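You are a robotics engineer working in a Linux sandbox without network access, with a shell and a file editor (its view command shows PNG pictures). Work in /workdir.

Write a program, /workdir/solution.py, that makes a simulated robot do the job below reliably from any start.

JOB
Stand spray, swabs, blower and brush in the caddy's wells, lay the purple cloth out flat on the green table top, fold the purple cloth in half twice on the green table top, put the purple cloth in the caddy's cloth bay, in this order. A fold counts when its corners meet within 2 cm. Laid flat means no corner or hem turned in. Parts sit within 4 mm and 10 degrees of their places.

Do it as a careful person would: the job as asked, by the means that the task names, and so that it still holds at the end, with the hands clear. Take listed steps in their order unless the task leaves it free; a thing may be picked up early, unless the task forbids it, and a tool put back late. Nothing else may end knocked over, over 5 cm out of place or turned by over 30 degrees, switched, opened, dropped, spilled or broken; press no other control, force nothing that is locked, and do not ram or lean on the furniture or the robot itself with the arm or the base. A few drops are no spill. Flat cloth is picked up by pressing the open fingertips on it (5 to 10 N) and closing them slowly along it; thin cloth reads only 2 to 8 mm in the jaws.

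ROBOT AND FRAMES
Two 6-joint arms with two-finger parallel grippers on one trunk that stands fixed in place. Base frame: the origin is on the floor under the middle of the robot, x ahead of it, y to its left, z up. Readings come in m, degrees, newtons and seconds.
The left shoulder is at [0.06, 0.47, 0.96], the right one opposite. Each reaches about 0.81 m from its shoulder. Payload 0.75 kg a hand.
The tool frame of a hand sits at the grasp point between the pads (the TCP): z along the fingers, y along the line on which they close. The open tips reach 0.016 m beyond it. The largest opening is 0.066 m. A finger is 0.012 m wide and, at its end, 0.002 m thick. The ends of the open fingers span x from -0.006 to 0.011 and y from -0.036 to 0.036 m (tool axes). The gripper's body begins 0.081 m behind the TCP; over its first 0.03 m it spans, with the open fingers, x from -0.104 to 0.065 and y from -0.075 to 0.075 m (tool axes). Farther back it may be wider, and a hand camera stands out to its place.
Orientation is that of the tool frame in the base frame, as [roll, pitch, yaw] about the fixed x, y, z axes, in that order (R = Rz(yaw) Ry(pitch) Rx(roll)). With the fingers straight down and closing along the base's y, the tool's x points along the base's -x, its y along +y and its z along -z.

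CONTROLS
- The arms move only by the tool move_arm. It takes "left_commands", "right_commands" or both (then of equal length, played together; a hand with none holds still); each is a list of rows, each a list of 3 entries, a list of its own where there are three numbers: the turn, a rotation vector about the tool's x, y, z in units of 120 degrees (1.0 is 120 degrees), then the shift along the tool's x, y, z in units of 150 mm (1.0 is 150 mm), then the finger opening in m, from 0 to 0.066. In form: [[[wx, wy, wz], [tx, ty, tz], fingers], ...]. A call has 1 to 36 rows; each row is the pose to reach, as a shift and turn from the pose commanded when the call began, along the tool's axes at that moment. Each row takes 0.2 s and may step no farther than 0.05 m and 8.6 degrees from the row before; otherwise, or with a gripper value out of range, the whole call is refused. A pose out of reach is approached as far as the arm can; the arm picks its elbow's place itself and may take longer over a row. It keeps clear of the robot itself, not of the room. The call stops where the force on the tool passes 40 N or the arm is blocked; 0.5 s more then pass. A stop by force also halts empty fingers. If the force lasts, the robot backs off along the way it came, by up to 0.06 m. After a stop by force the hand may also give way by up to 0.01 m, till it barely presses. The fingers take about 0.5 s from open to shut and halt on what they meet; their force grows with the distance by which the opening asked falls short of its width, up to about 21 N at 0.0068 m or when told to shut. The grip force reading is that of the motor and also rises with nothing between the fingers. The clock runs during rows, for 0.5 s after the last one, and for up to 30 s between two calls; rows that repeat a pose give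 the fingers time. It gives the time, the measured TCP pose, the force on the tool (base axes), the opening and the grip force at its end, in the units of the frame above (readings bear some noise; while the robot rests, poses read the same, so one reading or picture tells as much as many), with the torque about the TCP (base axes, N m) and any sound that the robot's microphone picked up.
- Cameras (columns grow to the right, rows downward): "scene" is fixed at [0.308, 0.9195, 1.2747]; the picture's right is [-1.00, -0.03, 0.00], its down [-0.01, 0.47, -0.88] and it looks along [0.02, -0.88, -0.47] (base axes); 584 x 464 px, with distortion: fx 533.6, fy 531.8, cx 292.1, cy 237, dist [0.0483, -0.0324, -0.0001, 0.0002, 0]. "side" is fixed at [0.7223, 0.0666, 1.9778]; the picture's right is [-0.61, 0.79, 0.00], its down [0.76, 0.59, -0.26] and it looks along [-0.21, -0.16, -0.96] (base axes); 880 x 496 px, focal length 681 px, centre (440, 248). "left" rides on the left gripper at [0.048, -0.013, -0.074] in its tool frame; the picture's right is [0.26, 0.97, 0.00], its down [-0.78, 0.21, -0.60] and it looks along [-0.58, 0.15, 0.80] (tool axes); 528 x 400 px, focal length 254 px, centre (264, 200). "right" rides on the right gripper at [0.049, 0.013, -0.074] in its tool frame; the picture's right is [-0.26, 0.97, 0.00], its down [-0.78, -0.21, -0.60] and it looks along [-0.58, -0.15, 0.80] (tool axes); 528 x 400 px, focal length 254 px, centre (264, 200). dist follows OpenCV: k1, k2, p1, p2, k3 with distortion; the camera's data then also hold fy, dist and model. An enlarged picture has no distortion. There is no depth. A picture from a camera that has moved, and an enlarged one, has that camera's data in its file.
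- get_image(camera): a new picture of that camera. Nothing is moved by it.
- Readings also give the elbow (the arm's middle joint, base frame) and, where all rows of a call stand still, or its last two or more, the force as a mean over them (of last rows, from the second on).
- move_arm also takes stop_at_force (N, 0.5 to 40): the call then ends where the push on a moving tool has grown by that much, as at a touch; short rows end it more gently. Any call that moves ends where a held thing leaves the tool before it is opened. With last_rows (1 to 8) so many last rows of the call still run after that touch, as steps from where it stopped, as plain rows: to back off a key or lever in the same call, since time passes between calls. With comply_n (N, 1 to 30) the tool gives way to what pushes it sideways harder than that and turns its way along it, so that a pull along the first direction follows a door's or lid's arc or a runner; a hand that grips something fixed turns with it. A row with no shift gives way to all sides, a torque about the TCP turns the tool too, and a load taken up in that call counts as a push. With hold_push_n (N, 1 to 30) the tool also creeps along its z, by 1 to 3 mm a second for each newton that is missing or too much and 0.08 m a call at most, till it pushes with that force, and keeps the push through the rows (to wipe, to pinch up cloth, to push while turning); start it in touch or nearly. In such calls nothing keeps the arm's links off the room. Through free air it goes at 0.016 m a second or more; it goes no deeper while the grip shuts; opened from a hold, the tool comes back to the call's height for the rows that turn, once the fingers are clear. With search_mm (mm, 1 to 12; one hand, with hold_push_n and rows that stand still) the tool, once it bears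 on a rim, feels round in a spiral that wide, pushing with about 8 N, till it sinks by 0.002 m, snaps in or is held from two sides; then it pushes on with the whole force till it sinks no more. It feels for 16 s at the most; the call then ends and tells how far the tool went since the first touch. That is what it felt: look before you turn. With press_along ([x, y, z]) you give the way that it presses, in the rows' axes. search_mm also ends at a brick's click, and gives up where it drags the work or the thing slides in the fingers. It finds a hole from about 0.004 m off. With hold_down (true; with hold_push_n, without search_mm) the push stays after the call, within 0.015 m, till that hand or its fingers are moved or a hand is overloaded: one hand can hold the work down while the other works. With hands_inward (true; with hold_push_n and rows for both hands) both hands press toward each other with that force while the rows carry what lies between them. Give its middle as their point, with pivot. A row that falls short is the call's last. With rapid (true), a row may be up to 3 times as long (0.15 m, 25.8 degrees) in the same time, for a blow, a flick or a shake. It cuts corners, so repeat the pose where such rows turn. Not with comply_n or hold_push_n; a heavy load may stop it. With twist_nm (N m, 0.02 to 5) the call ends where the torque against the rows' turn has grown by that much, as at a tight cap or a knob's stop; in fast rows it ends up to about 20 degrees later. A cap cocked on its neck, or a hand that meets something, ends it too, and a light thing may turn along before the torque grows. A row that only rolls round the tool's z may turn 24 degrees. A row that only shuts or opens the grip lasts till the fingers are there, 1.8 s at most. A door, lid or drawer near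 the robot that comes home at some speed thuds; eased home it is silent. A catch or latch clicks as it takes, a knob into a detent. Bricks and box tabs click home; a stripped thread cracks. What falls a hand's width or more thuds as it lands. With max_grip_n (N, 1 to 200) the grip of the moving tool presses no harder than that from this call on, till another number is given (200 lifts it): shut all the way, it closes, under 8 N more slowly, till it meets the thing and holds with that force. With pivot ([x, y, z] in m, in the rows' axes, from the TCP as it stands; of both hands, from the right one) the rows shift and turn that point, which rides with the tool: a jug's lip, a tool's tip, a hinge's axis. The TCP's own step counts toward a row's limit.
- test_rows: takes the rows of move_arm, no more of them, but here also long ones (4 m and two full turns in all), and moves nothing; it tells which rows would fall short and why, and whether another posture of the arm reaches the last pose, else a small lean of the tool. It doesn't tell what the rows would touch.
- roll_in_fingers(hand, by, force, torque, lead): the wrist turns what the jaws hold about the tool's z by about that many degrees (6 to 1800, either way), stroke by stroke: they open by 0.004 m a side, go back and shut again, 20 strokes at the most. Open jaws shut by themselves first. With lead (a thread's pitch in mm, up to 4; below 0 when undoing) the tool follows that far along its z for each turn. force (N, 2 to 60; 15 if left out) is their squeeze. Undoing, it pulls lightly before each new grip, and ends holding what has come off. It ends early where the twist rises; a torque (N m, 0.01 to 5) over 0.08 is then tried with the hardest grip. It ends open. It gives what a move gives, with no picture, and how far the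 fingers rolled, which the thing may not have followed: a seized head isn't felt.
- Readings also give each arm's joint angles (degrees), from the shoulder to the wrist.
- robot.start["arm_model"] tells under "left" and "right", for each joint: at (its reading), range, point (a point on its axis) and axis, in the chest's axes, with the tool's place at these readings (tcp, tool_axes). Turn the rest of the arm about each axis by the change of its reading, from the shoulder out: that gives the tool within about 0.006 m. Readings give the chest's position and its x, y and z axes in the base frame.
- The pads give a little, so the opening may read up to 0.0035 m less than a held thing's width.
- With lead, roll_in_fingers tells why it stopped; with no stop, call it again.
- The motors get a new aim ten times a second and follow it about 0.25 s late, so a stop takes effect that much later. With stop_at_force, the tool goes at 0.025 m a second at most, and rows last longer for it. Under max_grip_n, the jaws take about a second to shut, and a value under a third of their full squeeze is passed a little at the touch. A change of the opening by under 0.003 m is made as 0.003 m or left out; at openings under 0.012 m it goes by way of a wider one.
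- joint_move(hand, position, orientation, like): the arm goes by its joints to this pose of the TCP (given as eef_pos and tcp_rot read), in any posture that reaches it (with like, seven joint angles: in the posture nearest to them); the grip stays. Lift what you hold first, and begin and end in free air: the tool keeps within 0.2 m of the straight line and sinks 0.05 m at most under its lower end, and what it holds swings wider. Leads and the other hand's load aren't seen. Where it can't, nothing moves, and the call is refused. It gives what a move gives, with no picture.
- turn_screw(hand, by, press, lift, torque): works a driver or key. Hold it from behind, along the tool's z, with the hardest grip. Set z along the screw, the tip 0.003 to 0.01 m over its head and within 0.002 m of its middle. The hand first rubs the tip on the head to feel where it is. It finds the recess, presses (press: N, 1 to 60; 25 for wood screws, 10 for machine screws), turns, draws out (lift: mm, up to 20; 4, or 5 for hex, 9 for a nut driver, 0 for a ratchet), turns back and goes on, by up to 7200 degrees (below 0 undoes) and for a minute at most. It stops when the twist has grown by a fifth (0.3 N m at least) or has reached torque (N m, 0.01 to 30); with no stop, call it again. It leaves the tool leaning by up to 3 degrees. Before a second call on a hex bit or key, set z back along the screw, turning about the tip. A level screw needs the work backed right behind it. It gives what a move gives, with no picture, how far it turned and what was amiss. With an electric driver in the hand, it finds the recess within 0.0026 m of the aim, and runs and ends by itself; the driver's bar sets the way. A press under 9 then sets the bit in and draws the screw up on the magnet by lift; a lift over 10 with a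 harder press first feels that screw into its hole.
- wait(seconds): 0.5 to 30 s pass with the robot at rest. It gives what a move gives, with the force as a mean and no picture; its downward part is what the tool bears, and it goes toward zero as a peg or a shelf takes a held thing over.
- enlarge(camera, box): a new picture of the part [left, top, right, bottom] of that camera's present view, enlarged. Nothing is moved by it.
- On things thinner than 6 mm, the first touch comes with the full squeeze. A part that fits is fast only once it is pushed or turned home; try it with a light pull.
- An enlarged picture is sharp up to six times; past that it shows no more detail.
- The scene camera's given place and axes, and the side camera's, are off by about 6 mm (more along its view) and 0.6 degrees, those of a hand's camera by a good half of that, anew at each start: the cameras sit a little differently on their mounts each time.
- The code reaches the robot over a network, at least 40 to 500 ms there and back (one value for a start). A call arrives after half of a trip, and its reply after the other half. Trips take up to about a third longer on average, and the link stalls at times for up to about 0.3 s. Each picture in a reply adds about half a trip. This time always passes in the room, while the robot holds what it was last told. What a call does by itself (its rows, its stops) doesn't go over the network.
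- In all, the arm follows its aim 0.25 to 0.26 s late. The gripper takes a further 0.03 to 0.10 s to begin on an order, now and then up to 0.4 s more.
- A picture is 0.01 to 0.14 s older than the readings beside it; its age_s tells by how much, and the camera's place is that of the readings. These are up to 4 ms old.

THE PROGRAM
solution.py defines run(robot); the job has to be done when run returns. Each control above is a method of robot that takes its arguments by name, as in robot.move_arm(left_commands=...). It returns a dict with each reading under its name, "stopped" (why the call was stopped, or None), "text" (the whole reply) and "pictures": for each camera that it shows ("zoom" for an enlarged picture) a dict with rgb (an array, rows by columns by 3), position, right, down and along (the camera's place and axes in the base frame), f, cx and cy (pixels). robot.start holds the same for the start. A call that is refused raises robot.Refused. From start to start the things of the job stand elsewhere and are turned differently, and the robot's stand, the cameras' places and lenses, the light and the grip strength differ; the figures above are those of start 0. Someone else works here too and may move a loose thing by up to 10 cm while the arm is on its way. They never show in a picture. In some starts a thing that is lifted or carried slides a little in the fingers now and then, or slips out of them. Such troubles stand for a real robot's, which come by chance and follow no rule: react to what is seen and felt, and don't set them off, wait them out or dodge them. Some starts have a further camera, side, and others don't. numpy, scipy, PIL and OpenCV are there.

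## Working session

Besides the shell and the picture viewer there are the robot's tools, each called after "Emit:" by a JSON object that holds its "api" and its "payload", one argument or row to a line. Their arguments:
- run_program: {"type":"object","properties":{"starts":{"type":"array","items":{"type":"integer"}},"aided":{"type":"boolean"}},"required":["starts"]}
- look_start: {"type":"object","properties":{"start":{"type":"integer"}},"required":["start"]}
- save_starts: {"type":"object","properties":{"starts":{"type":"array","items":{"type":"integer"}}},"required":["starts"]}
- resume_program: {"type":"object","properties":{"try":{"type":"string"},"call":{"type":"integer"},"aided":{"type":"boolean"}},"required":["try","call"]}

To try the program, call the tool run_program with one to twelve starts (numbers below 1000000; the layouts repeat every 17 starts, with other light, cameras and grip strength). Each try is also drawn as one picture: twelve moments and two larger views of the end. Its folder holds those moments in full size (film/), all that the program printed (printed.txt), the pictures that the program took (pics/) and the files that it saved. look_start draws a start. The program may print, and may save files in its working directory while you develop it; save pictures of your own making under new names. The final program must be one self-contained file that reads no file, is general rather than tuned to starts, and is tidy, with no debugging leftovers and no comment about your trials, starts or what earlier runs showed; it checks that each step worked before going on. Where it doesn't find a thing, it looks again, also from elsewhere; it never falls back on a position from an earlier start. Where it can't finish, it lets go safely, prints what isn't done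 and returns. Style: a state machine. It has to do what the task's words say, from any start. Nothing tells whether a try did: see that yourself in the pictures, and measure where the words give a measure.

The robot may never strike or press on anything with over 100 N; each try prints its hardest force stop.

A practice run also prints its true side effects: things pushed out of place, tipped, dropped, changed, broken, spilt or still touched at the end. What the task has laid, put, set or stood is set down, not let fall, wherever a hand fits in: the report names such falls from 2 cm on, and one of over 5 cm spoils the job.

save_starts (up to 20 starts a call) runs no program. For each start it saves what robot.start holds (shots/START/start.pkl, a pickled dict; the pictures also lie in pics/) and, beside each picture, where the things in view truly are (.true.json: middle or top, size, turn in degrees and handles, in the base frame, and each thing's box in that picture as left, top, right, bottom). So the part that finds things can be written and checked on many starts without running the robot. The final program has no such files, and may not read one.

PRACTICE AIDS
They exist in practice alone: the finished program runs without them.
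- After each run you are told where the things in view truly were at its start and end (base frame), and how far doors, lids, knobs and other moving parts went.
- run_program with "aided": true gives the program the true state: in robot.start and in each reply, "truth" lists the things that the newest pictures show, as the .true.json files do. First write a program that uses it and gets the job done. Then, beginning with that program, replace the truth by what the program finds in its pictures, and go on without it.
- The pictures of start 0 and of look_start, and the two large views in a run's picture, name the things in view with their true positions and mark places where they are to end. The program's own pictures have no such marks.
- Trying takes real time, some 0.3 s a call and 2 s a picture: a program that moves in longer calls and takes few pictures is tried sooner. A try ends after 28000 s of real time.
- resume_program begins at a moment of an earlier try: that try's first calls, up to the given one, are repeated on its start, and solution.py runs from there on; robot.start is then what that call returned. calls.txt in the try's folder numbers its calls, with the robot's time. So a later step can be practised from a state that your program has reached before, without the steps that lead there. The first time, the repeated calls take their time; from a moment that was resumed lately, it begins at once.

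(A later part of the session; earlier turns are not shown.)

```bash
cd /workdir/runs; for s in 35 37 49 41 43; do echo "=== $s"; grep -n -A22 '^fold' 094_start$s/log.txt | cut -c1-260 | head -90; done
```

```text
=== 35
192:fold  call 367 t 560.8 real 29.6
193-      sure left 0 17
194-      level left -0.0056 [ 0.09 -0.12  0.06 -0.08 -0.05  0.04 -0.18  0.27]
195-      level right 0.0012 [0.04 0.15 0.19 0.13 0.12 0.12 0.19 0.23 0.35]
196-   ridge (array([-0.3, -0.3,  4.3]), 'yaw -79 lean 30 slope -0.006', array([-6.6,  7.1,  8.1])) (array([0.2, 1.1, 4.2]), 'yaw -78 lean 2 slope 0.001', array([-6. , -1.1,  9.2]))
197-       pressed [-158  154 -163  153] w [0.0381, 0.0376]
198-       gathered [-146  143 -152  140] w [0.0131, 0.0136]
199-       shut [-140  142 -154  151] w [0.0019, 0.0]
200-  snap 11 ridge [[0.581, -0.044, 0.741], [0.305, -0.101, 0.741], [0.353, -0.409, 0.741], [0.651, -0.342, 0.741]] 0.93 0.754 {}
201-trouble: a hand got no proper hold of the cloth
202-recover  call 395 t 601.8 real 32.3
203-inspect  call 400 t 608.8 real 32.6
204-   scan d012 area 0.97  open 0.94 [[578, -39, 1], [300, -98, 1], [352, -405, 1], [650, -335, 1]]
205-     sheet [307, 289, 315, 305] fill 1.00 lacks [5, 0, 6, 5] raised [1, 0, 1, 1] at [355, -407] pairs [284, 304, 307, 311, 422, 430]
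206-spread  call 411 t 626.6 real 33.0
207-   pair #1+3 q0.59 #0+2 q0.95 True
208-   pinch left [ 0.335 -0.11 ] yaw 85 lean 20 0.0024
209-   pinch right [ 0.557 -0.062] yaw 89 lean 30 0.002
210-   stretch 0.216 0.225
211-  snap 13 hang [[0.401, -0.321, 1.07], [0.403, -0.095, 1.073], [0.379, -0.046, 0.818], [0.37, -0.356, 0.826]] 0.13 1.103 {}
212-  snap 14 laid [[0.462, -0.33, 0.74], [0.461, -0.088, 0.752], [0.262, -0.04, 0.635], [0.264, -0.354, 0.629]] 0.58 0.769 {}
213-   laid False short 0.168 t 679.1
214-  snap 15 unpinched [[0.45, -0.371, 0.741], [0.473, -0.063, 0.743], [0.277, -0.042, 0.63], [0.269, -0.35, 0.611]] 0.61 0.749 {}
--
218:fold  call 449 t 713.9 real 39.8
219-      sure left 0 15
220-      level right 0.0012 [0.09 0.15 0.1  0.13 0.17 0.17 0.27 0.35]
221-      level left -0.0072 [0.05 0.14 0.08 0.06 0.14 0.13 0.23 0.24 0.37]
222-   ridge (array([0.4, 0.1, 4.4]), 'yaw -82 lean 30 slope -0.007', array([-7.6,  8.1,  9.5])) (array([ 0.2, -0.2,  3.9]), 'yaw -82 lean 2 slope 0.001', array([-3.9, -1.8,  8.8]))
223-       pressed [-160  154 -160  152] w [0.0377, 0.0374]
224-       gathered [-149  143 -149  141] w [0.0156, 0.0151]
225-       shut [-143  143 -140  144] w [0.0019, 0.0019]
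226-  snap 17 ridge [[0.623, -0.364, 0.741], [0.581, -0.06, 0.741], [0.297, -0.094, 0.741], [0.342, -0.406, 0.741]] 0.91 0.759 {}
227-  close 18 up [[-5, -9, -150], [-25, 294, -151], [-37, 298, -151], [-7, -14, -151]]
228-   widths [0.0019, 0.0019]
229-  close 19 down [[18, -122, -24], [-293, -142, -28], [-295, -143, -28], [20, -134, -23]]
230-inspect  call 487 t 769.3 real 44.7
231-   scan d020 area 0.52  open 0.5 [[618, -192, 5], [308, -209, 1], [306, -210, 2], [620, -204, 7]]
232-     sheet [157, 317, 154, 315] fill 1.01 lacks [0, -1, -1, 3] raised [1, 3, 1, 2] at [308, -209] pairs [2, 12, 310, 312, 312, 314]
233:fold  call 495 t 784.1 real 45.1
234-      sure left 0 20
235-      level right 0.0006 [0.02 0.05 0.04 0.03 0.06 0.11 0.08 0.33]
236-      level left -0.0089 [ 0.02  0.09  0.06  0.2   0.06  0.19  0.09  0.   -0.03  0.29]
237-   ridge (array([ 1.4, -1.2,  5.2]), 'yaw -90 lean 37 slope -0.009', array([-7.5,  6.3,  7.7])) (array([0. , 0.6, 3.5]), 'yaw -90 lean 2 slope -0.001', array([-3.2, -3.2,  9.1]))
238-       pressed [-159 -157  154  155] w [0.0381, 0.0381]
239-       gathered [-149 -152  144  144] w [0.0143, 0.0139]
240-   !! move_arm stopped in row 1 (right hand): the held thing left the tool; the commanded pose is now the measured one []
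241-       shut [-142 -152  147  144] w [0.0019, 0.0017]
242-  snap 21 ridge [[0.615, -0.18, 0.745], [0.316, -0.203, 0.741], [0.326, -0.209, 0.741], [0.612, -0.192, 0.744]] 0.45 0.762 {}
243-  close 22 up [[36, 117, -167], [-69, 89, -169], [-19, -23, -145], [28, 5, -145]]
244-   widths [0.0019, 0.0017]
245-  close 23 far [[5, 130, -176], [-45, 88, -176], [-4, -16, -146], [34, 4, -143]]
246-  close 24 mid [[33, 131, -124], [-20, 86, -128], [24, 8, -126], [50, 21, -128]]
247-  close 25 mid [[85, 127, -81], [30, 86, -84], [68, 7, -76], [106, 4, -83]]
248-  close 26 down [[159, 137, -17], [104, 87, -19], [130, -19, -19], [140, -9, -17]]
249-inspect  call 535 t 833.4 real 51.3
250-   scan d027 area 0.30  open 0.3 [[517, -41, 3], [459, -90, 1], [487, -196, 1], [497, -186, 3]]
251-     sheet [214, 189, 186, 148] fill 0.89 lacks [6, 37, 29, 3] raised [2, 14, 6, 1] at [341, -207] pairs [14, 75, 104, 110, 147, 158]
252-spread  call 544 t 851.2 real 51.7
253-   pair #1+117 q0.00 #0+57 q0.00 False
254-   pair #0+57 q0.00 #3+5 q0.03 False
255-   shift [-0.03 -0.06 15.  ]
=== 37
104:fold  call 202 t 332.3 real 17.7
105-      sure left 0 20
106-      level right -0.0006 [0.03 0.06 0.05 0.01 0.11 0.11 0.05 0.13 0.29]
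107-      level left -0.0095 [0.15 0.14 0.13 0.18 0.1  0.16 0.17 0.23 0.23 0.44]
108-   ridge (array([-0.7,  2.6,  4.3]), 'yaw -83 lean 10 slope -0.010', array([-8.6,  9. ,  8.4])) (array([-0.8, -0.4,  1.6]), 'yaw -83 lean 2 slope -0.001', array([-3.3, -2.7,  8.2]))
109-       pressed [-158  147 -157  157] w [0.0379, 0.0378]
110-       gathered [-148  139 -144  145] w [0.0151, 0.015]
111-       shut [-146  139 -141  145] w [0.0019, 0.0018]
112-  snap 6 ridge [[0.298, -0.005, 0.742], [0.341, -0.314, 0.741], [0.625, -0.282, 0.741], [0.582, 0.017, 0.752]] 0.91 0.754 {}
113-  close 7 up [[-32, 294, -150], [-19, -8, -144], [3, -9, -149], [-18, 285, -144]]
114-   widths [0.0018, 0.0019]
115-  close 8 down [[-296, -138, -24], [14, -134, -17], [15, -133, -18], [-291, -131, -26]]
116-inspect  call 238 t 387.2 real 22.6
117-   scan d009 area 0.51  open 0.5 [[306, -157, 3], [615, -152, 9], [617, -151, 9], [311, -151, 1]]
118-     sheet [318, 153, 310, 156] fill 1.01 lacks [0, 0, -1, 3] raised [2, 1, 2, 1] at [309, -152] pairs [2, 8, 304, 306, 309, 311]
119:fold  call 247 t 409.8 real 23.1
120-      sure left 0 15
121-      level right -0.0012 [ 0.09  0.02 -0.11  0.13  0.07  0.11  0.2   0.25]
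122-      level left -0.0032 [-0.14  0.04 -0.17  0.21  0.18  0.18  0.16  0.18  0.15  0.33]
123-   ridge (array([ 2.3, -0.8,  6.4]), 'yaw -91 lean 30 slope -0.003', array([-7.1,  5.5, 10.1])) (array([-0.6, -1.9,  2.7]), 'yaw -90 lean 10 slope -0.003', array([-5.3, -4.4,  8.4]))
124-       pressed [-157 -152  151  153] w [0.0379, 0.0374]
125-       gathered [-149 -150  141  144] w [0.0143, 0.0137]
126-       shut [-143 -151  139  145] w [0.0024, 0.0018]
127-  snap 10 ridge [[0.323, -0.155, 0.743], [0.605, -0.153, 0.747], [0.611, -0.15, 0.751], [0.316, -0.136, 0.741]] 0.46 0.758 {}
128-  close 11 up [[-3, -17, -145], [7, -15, -142], [35, 26, -166], [-48, 104, -169]]
129-   widths [0.0024, 0.0018]
130-  close 12 far [[-10, -19, -146], [7, -13, -143], [27, 33, -177], [-39, 122, -177]]
131-  close 13 mid [[9, -6, -128], [33, -3, -128], [57, 31, -122], [-18, 128, -128]]
132-  close 14 mid [[51, -10, -84], [79, -5, -85], [104, 27, -75], [28, 124, -85]]
133-  close 15 down [[121, -15, -18], [138, -12, -18], [164, 40, -5], [85, 119, -18]]
134-inspect  call 286 t 459.2 real 29.0
135-   scan d016 area 0.29  open 0.29 [[472, -154, 1], [488, -151, 1], [514, -99, 14], [434, -19, 1]]
136-     sheet [191, 152, 158, 192] fill 0.93 lacks [35, 17, 4, 2] raised [1, 11, 8, 2] at [340, -161] pairs [16, 60, 70, 113, 140, 142]
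137-spread  call 295 t 477.7 real 29.5
138-   pair #1+3 q0.34 #0+130 q0.59 False
139-   pair #3+49 q0.00 #1+3 q0.34 False
140-   shift [-0.03 -0.05  0.  ]
141-inspect  call 301 t 491.9 real 30.3
=== 49
167:fold  call 336 t 601.4 real 35.0
168-      sure left 0 21
169-      level left 0.0044 [0.06 0.03 0.1  0.03 0.07 0.16 0.14 0.22]
170-      level right -0.0014 [-0.03  0.06  0.09  0.07  0.06  0.06  0.11  0.11  0.24]
171-   ridge (array([ 1.9, -1.9,  6. ]), 'yaw -84 lean 30 slope 0.004', array([-6.6,  6.2,  9.5])) (array([-1.5, -0.7,  1.3]), 'yaw -84 lean 2 slope -0.001', array([-5. , -2.8,  8.5]))
172-       pressed [-151  153 -149  159] w [0.0377, 0.0377]
173-       gathered [-142  142 -136  148] w [0.0148, 0.0148]
174-       shut [-141  142 -133  149] w [0.0019, 0.0019]
175-  snap 15 ridge [[0.634, -0.32, 0.741], [0.598, -0.012, 0.741], [0.318, -0.06, 0.741], [0.353, -0.345, 0.749]] 0.9 0.755 {}
176-  close 16 up [[12, -16, -147], [-38, 284, -148], [-37, 277, -143], [-7, -10, -141]]
177-   widths [0.0019, 0.0019]
178-  close 17 down [[27, -121, -27], [-283, -141, -30], [-265, -139, -29], [19, -122, -18]]
179-inspect  call 372 t 654.6 real 39.6
180-   scan d018 area 0.50  open 0.49 [[629, -146, 2], [317, -164, 1], [336, -163, 1], [621, -148, 12]]
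181-     sheet [149, 316, 154, 311] fill 1.01 lacks [4, -2, -1, 5] raised [2, 2, 1, 3] at [318, -168] pairs [13, 19, 287, 294, 306, 313]
182:fold  call 381 t 676.8 real 40.1
183-      sure left 0 7
184-      level left -0.0040 [ 0.09 -0.01  0.05  0.11  0.11  0.16  0.25]
185-      level right -0.0021 [0.04 0.05 0.08 0.07 0.08 0.15 0.12 0.26]
186-   ridge (array([-0.7, -0.4,  4.9]), 'yaw 93 lean 20 slope -0.004', array([-7.3,  9.2,  7.6])) (array([-1.4, -0.7,  2.2]), 'yaw -86 lean 10 slope -0.002', array([-6.3, -4.3, 10.3]))
187-       pressed [-154 -136  151  159] w [0.0381, 0.0377]
188-       gathered [-150 -123  137  153] w [0.0152, 0.0137]
189-   !! move_arm stopped in row 1 (right hand): the held thing left the tool; the commanded pose is now the measured one []
190-       shut [-148 -115  125  151] w [0.0015, 0.0019]
191-  snap 19 ridge [[0.613, -0.143, 0.745], [0.315, -0.16, 0.741], [0.348, -0.17, 0.741], [0.588, -0.154, 0.752]] 0.45 0.759 {}
192-  close 20 up [[80, 81, -167], [-71, 74, -167], [1, -31, -118], [16, -23, -124]]
193-   widths [0.0015, 0.0019]
194-  close 21 far [[51, 77, -174], [-90, 123, -174], [5, -20, -123], [14, -16, -128]]
195-  close 22 mid [[76, 80, -122], [-66, 126, -126], [0, -5, -118], [16, -1, -120]]
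196-  close 23 mid [[126, 76, -77], [-17, 126, -81], [53, 1, -79], [75, 5, -73]]
197-  close 24 down [[201, 125, -17], [58, 130, -13], [106, -16, -12], [126, -12, 0]]
198-inspect  call 418 t 725.2 real 45.7
199-   scan d025 area 0.29  open 0.28 [[563, -7, 1], [419, 0, 4], [467, -147, 8], [490, -142, 21]]
200-spread  call 427 t 743.8 real 46.2
201-   pair #3+6 q0.48 #2+116 q0.29 False
202-   pair #0+2 q0.11 #3+6 q0.48 False
203-   shift [-0.03 -0.11 30.  ]
204-inspect  call 432 t 759.6 real 47.1
=== 41
152:fold  call 292 t 520.5 real 25.6
153-      sure left 0 24
154-      level left 0.0004 [0.12 0.13 0.12 0.13 0.1  0.15 0.17 0.4 ]
155-      level right -0.0062 [0.12 0.06 0.06 0.07 0.09 0.08 0.13 0.14 0.43]
156-   ridge (array([ 2.7, -2.3,  4.7]), 'yaw -91 lean 20 slope -0.001', array([-6.6,  6.8,  9. ])) (array([-2.1, -0.2,  0.7]), 'yaw -90 lean 2 slope -0.006', array([-4.9, -1.8,  7.2]))
157-       pressed [-164  148 -149  156] w [0.038, 0.038]
158-       gathered [-153  137 -140  148] w [0.0139, 0.0139]
159-       shut [-156  130 -136  148] w [0.0017, 0.0017]
160-  snap 11 ridge [[0.589, -0.296, 0.743], [0.577, 0.015, 0.741], [0.29, 0.004, 0.741], [0.305, -0.306, 0.741]] 0.91 0.754 {}
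161-  close 12 up [[12, -5, -146], [41, 303, -132], [4, 295, -158], [0, -12, -147]]
162-   widths [0.0017, 0.0017]
163-  close 13 down [[15, -113, -26], [-299, -112, -26], [-284, -127, -26], [27, -134, -26]]
164-inspect  call 327 t 578.5 real 30.3
165-   scan d014 area 0.51  open 0.5 [[577, -142, 1], [263, -140, 1], [278, -156, 1], [589, -162, 1]]
166-     sheet [158, 313, 147, 328] fill 1.00 lacks [6, 3, 2, 13] raised [1, 2, 2, 3] at [267, -162] pairs [22, 23, 299, 311, 314, 327]
167:fold  call 335 t 594.8 real 30.6
168-      sure left 1 18
169-      level left 0.0006 [0.12 0.05 0.15 0.13 0.16 0.17 0.23 0.34]
170-      level right -0.0052 [0.07 0.1  0.06 0.07 0.09 0.12 0.16 0.19 0.33]
171-   ridge (array([ 2.6, -2.6,  5.7]), 'yaw -91 lean 30 slope -0.001', array([-6. ,  5.2,  9.5])) (array([1. , 0.8, 2.7]), 'yaw -90 lean 10 slope -0.005', array([-5.1, -3.4,  8.5]))
172-       pressed [-169 -152  145  156] w [0.038, 0.038]
173-       gathered [-156 -141  133  143] w [0.0132, 0.0129]
174-   !! move_arm stopped in row 3 (left hand): the held thing left the tool; the commanded pose is now the measured one []
175-   !! move_arm stopped in row 1 (right hand): the held thing left the tool; the commanded pose is now the measured one []
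176-       shut [-153 -138  131  141] w [0.002, 0.004]
177-  snap 15 ridge [[0.56, -0.136, 0.741], [0.276, -0.129, 0.741], [0.29, -0.172, 0.741], [0.569, -0.156, 0.743]] 0.47 0.765 {}
178-  close 16 up [[3, 5, -133], [-8, 14, -159], [9, -20, -148], [16, -7, -143]]
179-   widths [0.002, 0.004]
180-  close 17 far [[8, 8, -133], [-5, 15, -159], [12, -21, -149], [16, -6, -144]]
181-  close 18 mid [[11, 11, -126], [28, 28, -126], [16, -21, -126], [32, -1, -126]]
182-  close 19 mid [[63, 11, -82], [81, 28, -82], [65, -23, -82], [87, 0, -82]]
183-  close 20 down [[133, 8, -15], [153, 21, -15], [138, -27, -16], [146, -12, -16]]
184-inspect  call 375 t 658.7 real 38.4
185-   scan d021 area 0.27  open 0.27 [[476, -124, 2], [497, -111, 2], [482, -159, 1], [490, -144, 1]]
186-     sheet [174, 143, 165, 169] fill 0.98 lacks [19, 3, 8, 1] raised [2, 6, 5, 1] at [342, -170] pairs [17, 24, 25, 34, 36, 50]
187-spread  call 384 t 678.3 real 38.8
188-   pair #1+129 q0.13 #2+4 q0.00 False
189-   shift [-0.07 -0.07  0.  ]
=== 43
174:fold  call 372 t 703.3 real 44.8
175-      sure left 3 21
176-      level right -0.0023 [ 0.08  0.09  0.07  0.12  0.11  0.09 -0.11  0.16  0.36]
177-      level left -0.0069 [0.15 0.15 0.07 0.06 0.18 0.18 0.17 0.21 0.22 0.4 ]
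178-   ridge (array([ 1.4, -3. ,  6.8]), 'yaw -88 lean 37 slope -0.007', array([-8.4,  7.4,  9.3])) (array([-1.3, -0. ,  1.3]), 'yaw -87 lean 2 slope -0.002', array([-4.9, -1.2,  9.2]))
179-       pressed [-161  150 -153  149] w [0.0377, 0.0377]
180-       gathered [-149  138 -145  138] w [0.0127, 0.0134]
181-       shut [-142  142 -148  133] w [0.0015, 0.0018]
182-  snap 20 ridge [[0.335, -0.358, 0.758], [0.328, -0.052, 0.742], [0.613, -0.051, 0.746], [0.616, -0.358, 0.744]] 0.9 0.758 {}
183-  close 21 up [[-6, -10, -155], [-1, 296, -154], [2, 287, -147], [17, -16, -136]]
184-   widths [0.0015, 0.0018]
185-  close 22 down [[10, -139, -8], [-295, -139, -25], [-290, -120, -25], [20, -114, -25]]
186-inspect  call 410 t 759.3 real 49.2
187-   scan d023 area 0.53  open 0.51 [[605, -214, 18], [301, -213, 1], [306, -195, 1], [616, -190, 1]]
188-     sheet [317, 159, 310, 165] fill 1.00 lacks [0, 3, 4, 6] raised [3, 1, 3, 2] at [306, -213] pairs [19, 31, 300, 304, 310, 316]
189:fold  call 419 t 781.6 real 49.7
190-      sure left 2 21
191-      level right 0.0005 [ 0.12 -0.1   0.16  0.16  0.19  0.18  0.18  0.42]
192-      level left -0.0019 [0.11 0.12 0.11 0.09 0.15 0.19 0.15 0.2  0.28]
193-   ridge (array([ 2.6, -3.8,  7. ]), 'yaw -91 lean 37 slope -0.002', array([-4.3,  4. ,  8.6])) (array([-0.6,  0.1,  2.2]), 'yaw -91 lean 2 slope -0.001', array([-7. , -4.5,  9.9]))
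194-       pressed [-158 -154  146  156] w [0.0377, 0.0379]
195-       gathered [-148 -148  135  148] w [0.0139, 0.0134]
196-       shut [-143 -146  133  150] w [0.0063, 0.0017]
197-  snap 24 ridge [[0.59, -0.209, 0.758], [0.314, -0.206, 0.741], [0.312, -0.184, 0.741], [0.608, -0.181, 0.741]] 0.46 0.758 {}
198-   !! wedged 1 ['left']
199-       shut [-140 -144  136  154] w [0.0085, 0.0015]
200-  snap 25 ridge [[0.589, -0.209, 0.758], [0.312, -0.207, 0.741], [0.31, -0.185, 0.742], [0.609, -0.181, 0.741]] 0.47 0.759 {}
201-   !! wedged 2 ['left']
202-      level left -0.0077 [ 0.04 -0.03  0.03  0.16 -0.31  0.09  0.11  0.22  0.22  0.44]
203-   ridge (array([ 1.7, -3.9,  7.2]), 'yaw -91 lean 37 slope -0.008', array([-8.6,  8.5,  8.6]))
204-       pressed [-144 -139  137  154] w [0.0519, 0.0015]
205-END TIMEUP
```

```bash
cd /workdir; cat dev/mont.py | head -20; python dev/mont.py /tmp/m1.png 4 0.8 runs/094_start37/d010_* runs/094_start37/d011_* runs/094_start37/d015_* runs/094_start37/d016_* runs/094_start35/d021_* runs/094_start35/d022_* runs/094_start35/d026_* runs/094_start35/d027_* runs/094_start41/d015_* runs/094_start41/d016_* runs/094_start41/d020_* runs/094_start41/d021_*
```

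```text
import sys,cv2,numpy as np,os
# usage: mont.py out cols scale files...
out,cols,sc=sys.argv[1],int(sys.argv[2]),float(sys.argv[3])
ims=[]
for f in sys.argv[4:]:
    im=cv2.imread(f); im=cv2.resize(im,None,fx=sc,fy=sc,interpolation=cv2.INTER_AREA if sc<1 else cv2.INTER_CUBIC)
    cv2.putText(im,os.path.basename(f)[:-4],(3,14),0,0.45,(0,255,255),1); ims.append(im)
H=max(i.shape[0] for i in ims);W=max(i.shape[1] for i in ims)
ims=[cv2.copyMakeBorder(i,0,H-i.shape[0],0,W-i.shape[1],0) for i in ims]
while len(ims)%cols: ims.append(np.zeros_like(ims[0]))
cv2.imwrite(out,np.vstack([np.hstack(ims[i:i+cols]) for i in range(0,len(ims),cols)]))
```

View /tmp/m1.png

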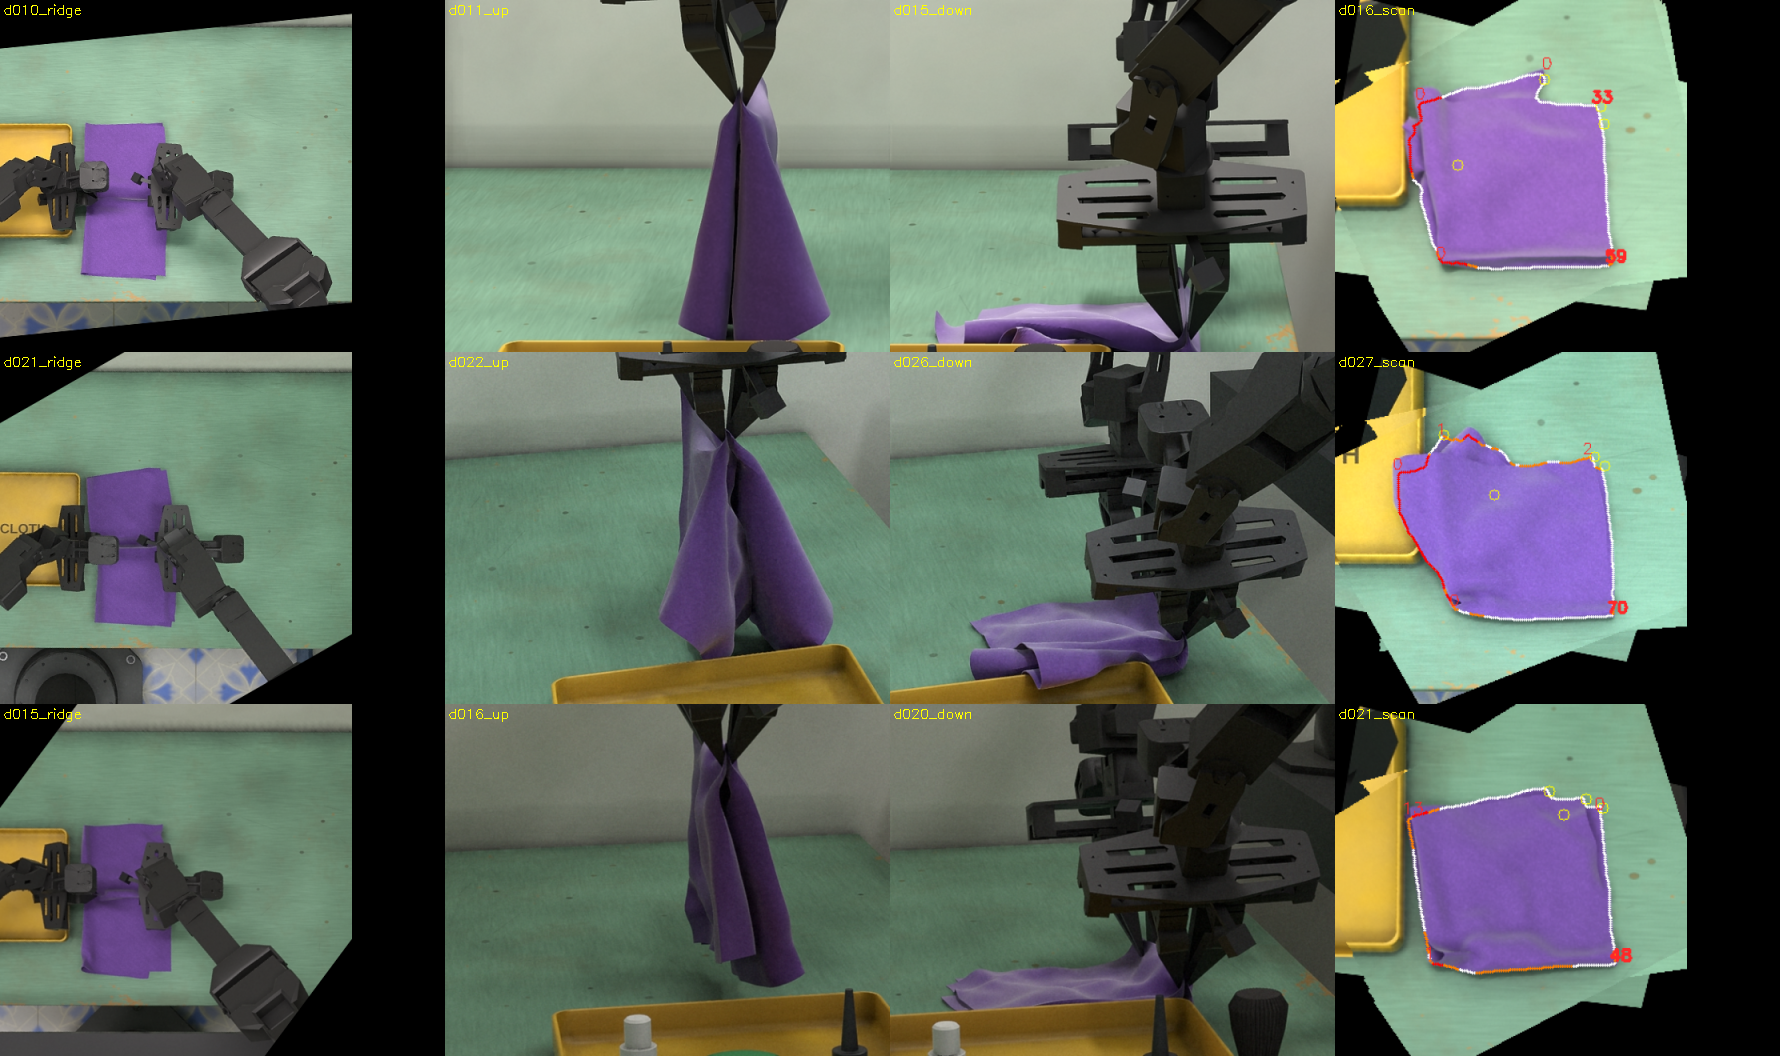

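```bash
cd /workdir/runs; ls -d 0[3-9]* | tr '\n' ' '; echo; for d in 039* 04[0-9]* 05[2-9]* 06[0-9]* ; do f=$d/log.txt; [ -f $f ] || f=$d/printed.txt; if grep -q -E 'pairs|pressed' $f 2>/dev/null; then echo "== $d"; grep -E 'pressed|gathered|shut|widths|pairs' $f | cut -c1-170 | head -16; fi; done | head -230
```

```text
030_start3 031_start4 032_start3 033_start3 034_start3 035_start3 036_start3 037_start3 038_start3 039_start3 040_start3 041_start3 042_start3 043_start3 044_start4 045_start3 046_start4 047_start3 048_start3 049_start0 049_start1 049_start11 049_start12 049_start14 049_start2 049_start3 049_start4 049_start6 049_start7 049_start8 049_start9 050_start14 050_start3 051_start0 051_start1 051_start11 051_start12 051_start14 051_start2 051_start3 051_start4 051_start6 051_start7 051_start8 051_start9 052_start3 052_start9 053_start11 054_start11 055_start11 056_start11 057_start11 058_start11 059_start11 060_start11 061_start11 062_start11 063_start11 064_start11 065_start11 066_start11 067_start11 068_start11 069_start11 070_start11 071_start11 072_start11 073_start11 074_start11 075_start11 076_start11 077_start17 077_start18 077_start19 077_start20 077_start21 077_start22 077_start23 077_start25 077_start27 077_start29 077_start30 077_start31 078_start11 079_start11 080_start11 081_start11 082_start11 083_start11 084_start17 084_start18 084_start19 084_start20 084_start21 084_start22 084_start23 084_start25 084_start27 084_start29 084_start30 084_start31 085_start11 086_start11 087_start11 088_start11 089_start11 090_start11 091_start11 092_start11 093_start17 093_start18 093_start19 093_start20 093_start21 093_start22 093_start23 093_start25 093_start27 093_start29 093_start30 093_start31 094_start34 094_start35 094_start37 094_start38 094_start41 094_start42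 094_start43 094_start45 094_start46 094_start48 094_start49 094_start50 
== 049_start0
   pressed 18.6 -17.1 true [  2  -1 -18] 1
   pressed 21.8 -17.7 true [  2  -1 -18] 1
   pressed 16.2 -17.3 true [  1   0 -18] 0
   pressed 18.9 -17.5 true [  3  -1 -18] 1
   pressed 8.5 -1.2 true [ 4 -1  0] 2
   pressed 21.0 -17.6 true [  2   0 -18] 0
   pressed 22.3 -18.2 true [  2  -1 -18] 1
   pressed 26.2 -18.0 true [  1  -1 -17] 3
   pressed 21.5 -18.4 true [  0   0 -18] 1
   pressed 23.5 -18.4 true [  2   0 -17] 2
   pressed 23.5 -18.2 true [  2  -1 -18] 2
   pressed 21.6 -17.7 true [  1   0 -17] 3
   pressed 23.6 -18.3 true [  0  -1 -18] 1
   pressed 23.2 -17.6 true [ -1  -1 -18] 1
   pressed 21.6 -18.0 true [  0   1 -18] 1
== 049_start1
   pressed 19.1 -17.8 true [  1  -1 -18] 1
   pressed 22.2 -17.9 true [  0  -1 -18] 0
   pressed 22.5 -17.7 true [  2   0 -18] 0
   pressed 19.6 -18.0 true [  0  -1 -18] 1
   pressed 21.6 -17.4 true [  1   0 -18] 0
   pressed 21.1 -17.6 true [  2  -1 -18] 1
   pressed 21.3 -17.7 true [  2   0 -18] 0
   pressed 21.8 -17.7 true [  1   0 -18] 1
   pressed 21.9 -18.0 true [  0   0 -18] 0
== 049_start11
   pressed 21.9 -18.6 true [  1  -1 -18] 1
   pressed 23.1 -18.8 true [  1   0 -18] 1
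   pressed 22.1 -18.2 true [  1   0 -18] 1
   pressed 21.9 -18.6 true [  0   0 -18] 1
   pressed 21.5 -18.3 true [  0   1 -18] 1
   pressed 22.5 -17.6 true [  0   0 -18] 1
   pressed 22.2 -18.3 true [  2  -2 -18] 1
   pressed 22.2 -18.6 true [  1  -1 -18] 1
   pressed 5.1 -1.2 true [ 1 -1 -1] 1
   pressed 23.4 -18.7 true [  0  -1 -18] 0
== 049_start12
   pressed 21.8 -18.2 true [  1   1 -18] 1
   pressed 22.6 -18.3 true [  1   0 -18] 0
   pressed 21.6 -17.9 true [  2   0 -18] 0
   pressed 21.5 -17.8 true [  1  -1 -18] 0
   pressed 21.9 -18.1 true [  2   0 -18] 0
   pressed 20.9 -17.2 true [  1  -1 -18] 1
   pressed 21.5 -17.5 true [  2  -1 -18] 0
   pressed 22.5 -17.7 true [  1  -1 -18] 0
   pressed 22.7 -17.2 true [  0   0 -18] 0
== 049_start14
   pressed 21.5 -16.4 true [  0  -1 -16] 1
   pressed 20.0 -17.4 true [  1   0 -18] 1
   pressed 21.6 -18.2 true [ -1   0 -18] 1
   pressed 22.1 -17.6 true [  1   1 -18] 1
   pressed 22.4 -17.8 true [  2   0 -18] 1
   pressed 22.8 -17.7 true [  2  -2 -18] 1
   pressed 22.6 -18.1 true [ -1  -1 -18] 1
   pressed 21.7 -17.9 true [  1   0 -18] 1
   pressed 24.5 -18.0 true [  1  -1 -18] 0
== 049_start2
   pressed 20.0 -18.3 true [  2   1 -18] 1
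   pressed 4.9 -0.7 true [ 2  0 -1] 3
   pressed 8.6 -1.3 true [ 2  0 -1] 0
   pressed 19.4 -18.0 true [  0   1 -18] 0
   pressed 21.3 -18.0 true [ -1   0 -18] 2
   pressed 19.3 -18.4 true [  0   1 -18] 0
   pressed 23.0 -17.8 true [  1   1 -18] 1
   pressed 22.2 -17.6 true [  2   0 -18] 1
   pressed 23.2 -18.2 true [  1   0 -18] 0
   pressed 23.1 -18.5 true [  1   0 -18] 0
   pressed 21.7 -18.1 true [  2   0 -18] 0
== 049_start3
   pressed 20.8 -18.0 true [  2  -1 -18] 1
   pressed 23.2 -18.3 true [  1  -1 -18] 0
   pressed 22.8 -18.6 true [  1  -1 -18] 0
   pressed 21.8 -18.3 true [  1  -1 -18] 0
   pressed 22.4 -18.3 true [  1   0 -18] 0
   pressed 22.8 -18.2 true [  1  -1 -18] 1
   pressed 22.8 -18.8 true [  1   0 -18] 0
   pressed 23.5 -18.6 true [  1  -1 -18] 0
   pressed 22.7 -18.2 true [  0  -1 -18] 1
== 049_start4
   pressed 20.7 -18.1 true [  1  -1 -18] 0
   pressed 20.7 -17.5 true [ -1   0 -18] 0
   pressed 19.8 -17.4 true [ -2   0 -18] 0
   pressed 20.8 -18.3 true [  1   0 -18] 0
   pressed 21.8 -17.7 true [  2   0 -18] 0
   pressed 21.6 -18.1 true [  1   0 -18] 0
   pressed 21.4 -17.4 true [  1   0 -18] 1
== 049_start6
   pressed 21.7 -17.8 true [  1  -1 -18] 1
   pressed 21.2 -17.3 true [  0   0 -18] 0
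   pressed 21.9 -18.3 true [  0   0 -18] 0
   pressed 22.5 -17.8 true [ -1   0 -18] 0
   pressed 20.6 -17.5 true [  3   0 -18] 2
   pressed 22.0 -18.1 true [  1  -1 -18] 1
   pressed 20.4 -17.8 true [  2  -1 -18] 1
   pressed 22.2 -18.4 true [  1  -1 -18] 0
   pressed 21.7 -17.8 true [  1   0 -18] 1
== 049_start7
   pressed 21.3 -17.5 true [  1  -1 -18] 1
   pressed 21.0 -17.9 true [  2  -1 -18] 1
   pressed 23.2 -18.3 true [  2  -1 -18] 1
   pressed 22.0 -17.7 true [  0   1 -18] 1
   pressed 20.3 -17.3 true [  1   2 -18] 2
   pressed 22.3 -18.0 true [  0   1 -18] 0
   pressed 24.3 -18.4 true [  0   1 -18] 2
== 049_start8
   pressed 23.5 -18.7 true [  1  -1 -18] 1
   pressed 23.7 -20.0 true [  0   1 -18] 0
   pressed 26.4 -18.5 true [  0  -1 -18] 0
   pressed 23.2 -18.3 true [ -1   0 -18] 0
   pressed 23.6 -19.0 true [  2  -1 -18] 0
   pressed 19.7 -17.6 true [  1   0 -18] 1
   pressed 22.0 -18.0 true [  2   0 -18] 0
   pressed 22.3 -17.9 true [  1   0 -18] 0
   pressed 18.5 -17.7 true [  1  -1 -18] 0
== 049_start9
   pressed 19.3 -18.3 true [  1  -1 -18] 0
   pressed 20.6 -18.0 true [  0   0 -18] 1
   pressed 6.0 -1.2 true [ 2 -1 -1] 0
   pressed 23.1 -18.2 true [  2   0 -18] 0
   pressed 21.3 -19.3 true [  3   0 -18] 1
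   pressed 21.7 -18.1 true [  2   1 -17] 2
   pressed 21.3 -18.1 true [  1  -1 -17] 2
   pressed 22.0 -18.3 true [  2   0 -17] 2
   pressed 22.7 -18.1 true [  2   0 -17] 2
   pressed 21.3 -17.9 true [  2   0 -17] 2
   pressed 22.8 -19.2 true [  1  -1 -17] 2
   pressed 24.5 -18.5 true [  2  -1 -17] 2
   pressed 20.6 -18.3 true [  1   0 -18] 1
== 056_start11
     sheet [151, 317, 156, 317] fill 1.01 lacks [2, -1, 0, 0] raised [1, 2, 2, 1] at [310, -165] pairs [4, 13, 305, 307, 318, 321]
   widths [0.0018, 0.0019]
     sheet [177, 219, 227, 170] fill 0.91 lacks [2, 19, 46, 4] raised [2, 4, 1, 1] at [339, -177] pairs [47, 56, 118, 152, 162, 189]
== 061_start11
     sheet [151, 317, 156, 317] fill 1.01 lacks [2, -1, 0, 0] raised [1, 2, 2, 1] at [310, -165] pairs [4, 13, 305, 307, 318, 321]
   widths [0.0026, 0.0023]
     sheet [152, 164, 172, 158] fill 1.00 lacks [6, 9, 9, 3] raised [5, 2, 1, 4] at [288, -154] pairs [7, 17, 18, 19, 20, 23]
== 063_start11
     sheet [152, 316, 155, 317] fill 1.01 lacks [2, -1, 0, 1] raised [1, 2, 2, 2] at [311, -164] pairs [4, 13, 305, 307, 318, 321]
   widths [0.0026, 0.0026]
     sheet [157, 158, 161, 164] fill 1.01 lacks [1, 1, 5, 5] raised [4, 3, 2, 1] at [299, -165] pairs [2, 14, 16, 16, 17, 21]
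== 064_start11
     sheet [151, 317, 156, 317] fill 1.01 lacks [2, -1, 0, 0] raised [1, 2, 2, 1] at [310, -165] pairs [4, 13, 305, 307, 318, 321]
   widths [0.0025, 0.0026]
     sheet [160, 170, 157, 156] fill 1.01 lacks [3, 11, 2, 1] raised [2, 1, 1, 4] at [303, -159] pairs [4, 16, 18, 19, 27, 27]
   widths [0.0069, 0.0039]
     sheet [157, 154, 164, 164] fill 1.01 lacks [3, 2, 2, 9] raised [4, 6, 1, 1] at [438, 37] pairs [2, 7, 9, 13, 15, 16]
== 066_start11
     sheet [152, 316, 155, 317] fill 1.01 lacks [3, -1, 0, 1] raised [1, 2, 2, 2] at [311, -164] pairs [4, 13, 305, 307, 318, 321]
   widths [0.0025, 0.0025]
     sheet [157, 173, 172, 159] fill 0.99 lacks [4, 2, 14, 2] raised [6, 1, 2, 3] at [291, -164] pairs [4, 19, 21, 26, 44, 45]
== 067_start11
     sheet [152, 316, 155, 317] fill 1.01 lacks [2, -1, 0, 1] raised [1, 2, 2, 2] at [311, -164] pairs [4, 13, 305, 307, 318, 321]
     sheet [156, 160, 170, 155] fill 1.00 lacks [-1, 7, 5, 7] raised [3, 4, 4, 2] at [343, -159] pairs [9, 11, 17, 156, 163, 168]
== 068_start11
     sheet [152, 316, 155, 317] fill 1.01 lacks [2, -1, 0, 0] raised [1, 2, 2, 2] at [311, -164] pairs [4, 13, 305, 307, 318, 321]
     sheet [154, 159, 159, 152] fill 1.01 lacks [3, 2, 3, 5] raised [1, 4, 1, 4] at [365, -181] pairs [9, 10, 11, 31, 34, 40]
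   widths [0.0025, 0.0032]
     sheet [154, 169, 165, 168] fill 1.00 lacks [4, 1, 9, 5] raised [3, 1, 1, 3] at [442, 19] pairs [13, 15, 15, 17, 21, 31]
== 069_start11
     sheet [152, 316, 155, 317] fill 1.01 lacks [2, -1, 0, 0] raised [1, 2, 2, 2] at [311, -164] pairs [4, 13, 305, 307, 318, 321]
     sheet [159, 159, 157, 155] fill 1.01 lacks [2, 3, 4, 3] raised [4, 1, 4, 1] at [357, -166] pairs [3, 13, 13, 15, 18, 20]
   widths [0.0026, 0.0076]
     sheet [155, 175, 191, 174] fill 1.01 lacks [1, 4, 18, 8] raised [2, 6, 7, 2] at [409, 41] pairs [14, 48, 114, 121, 141, 145]
```

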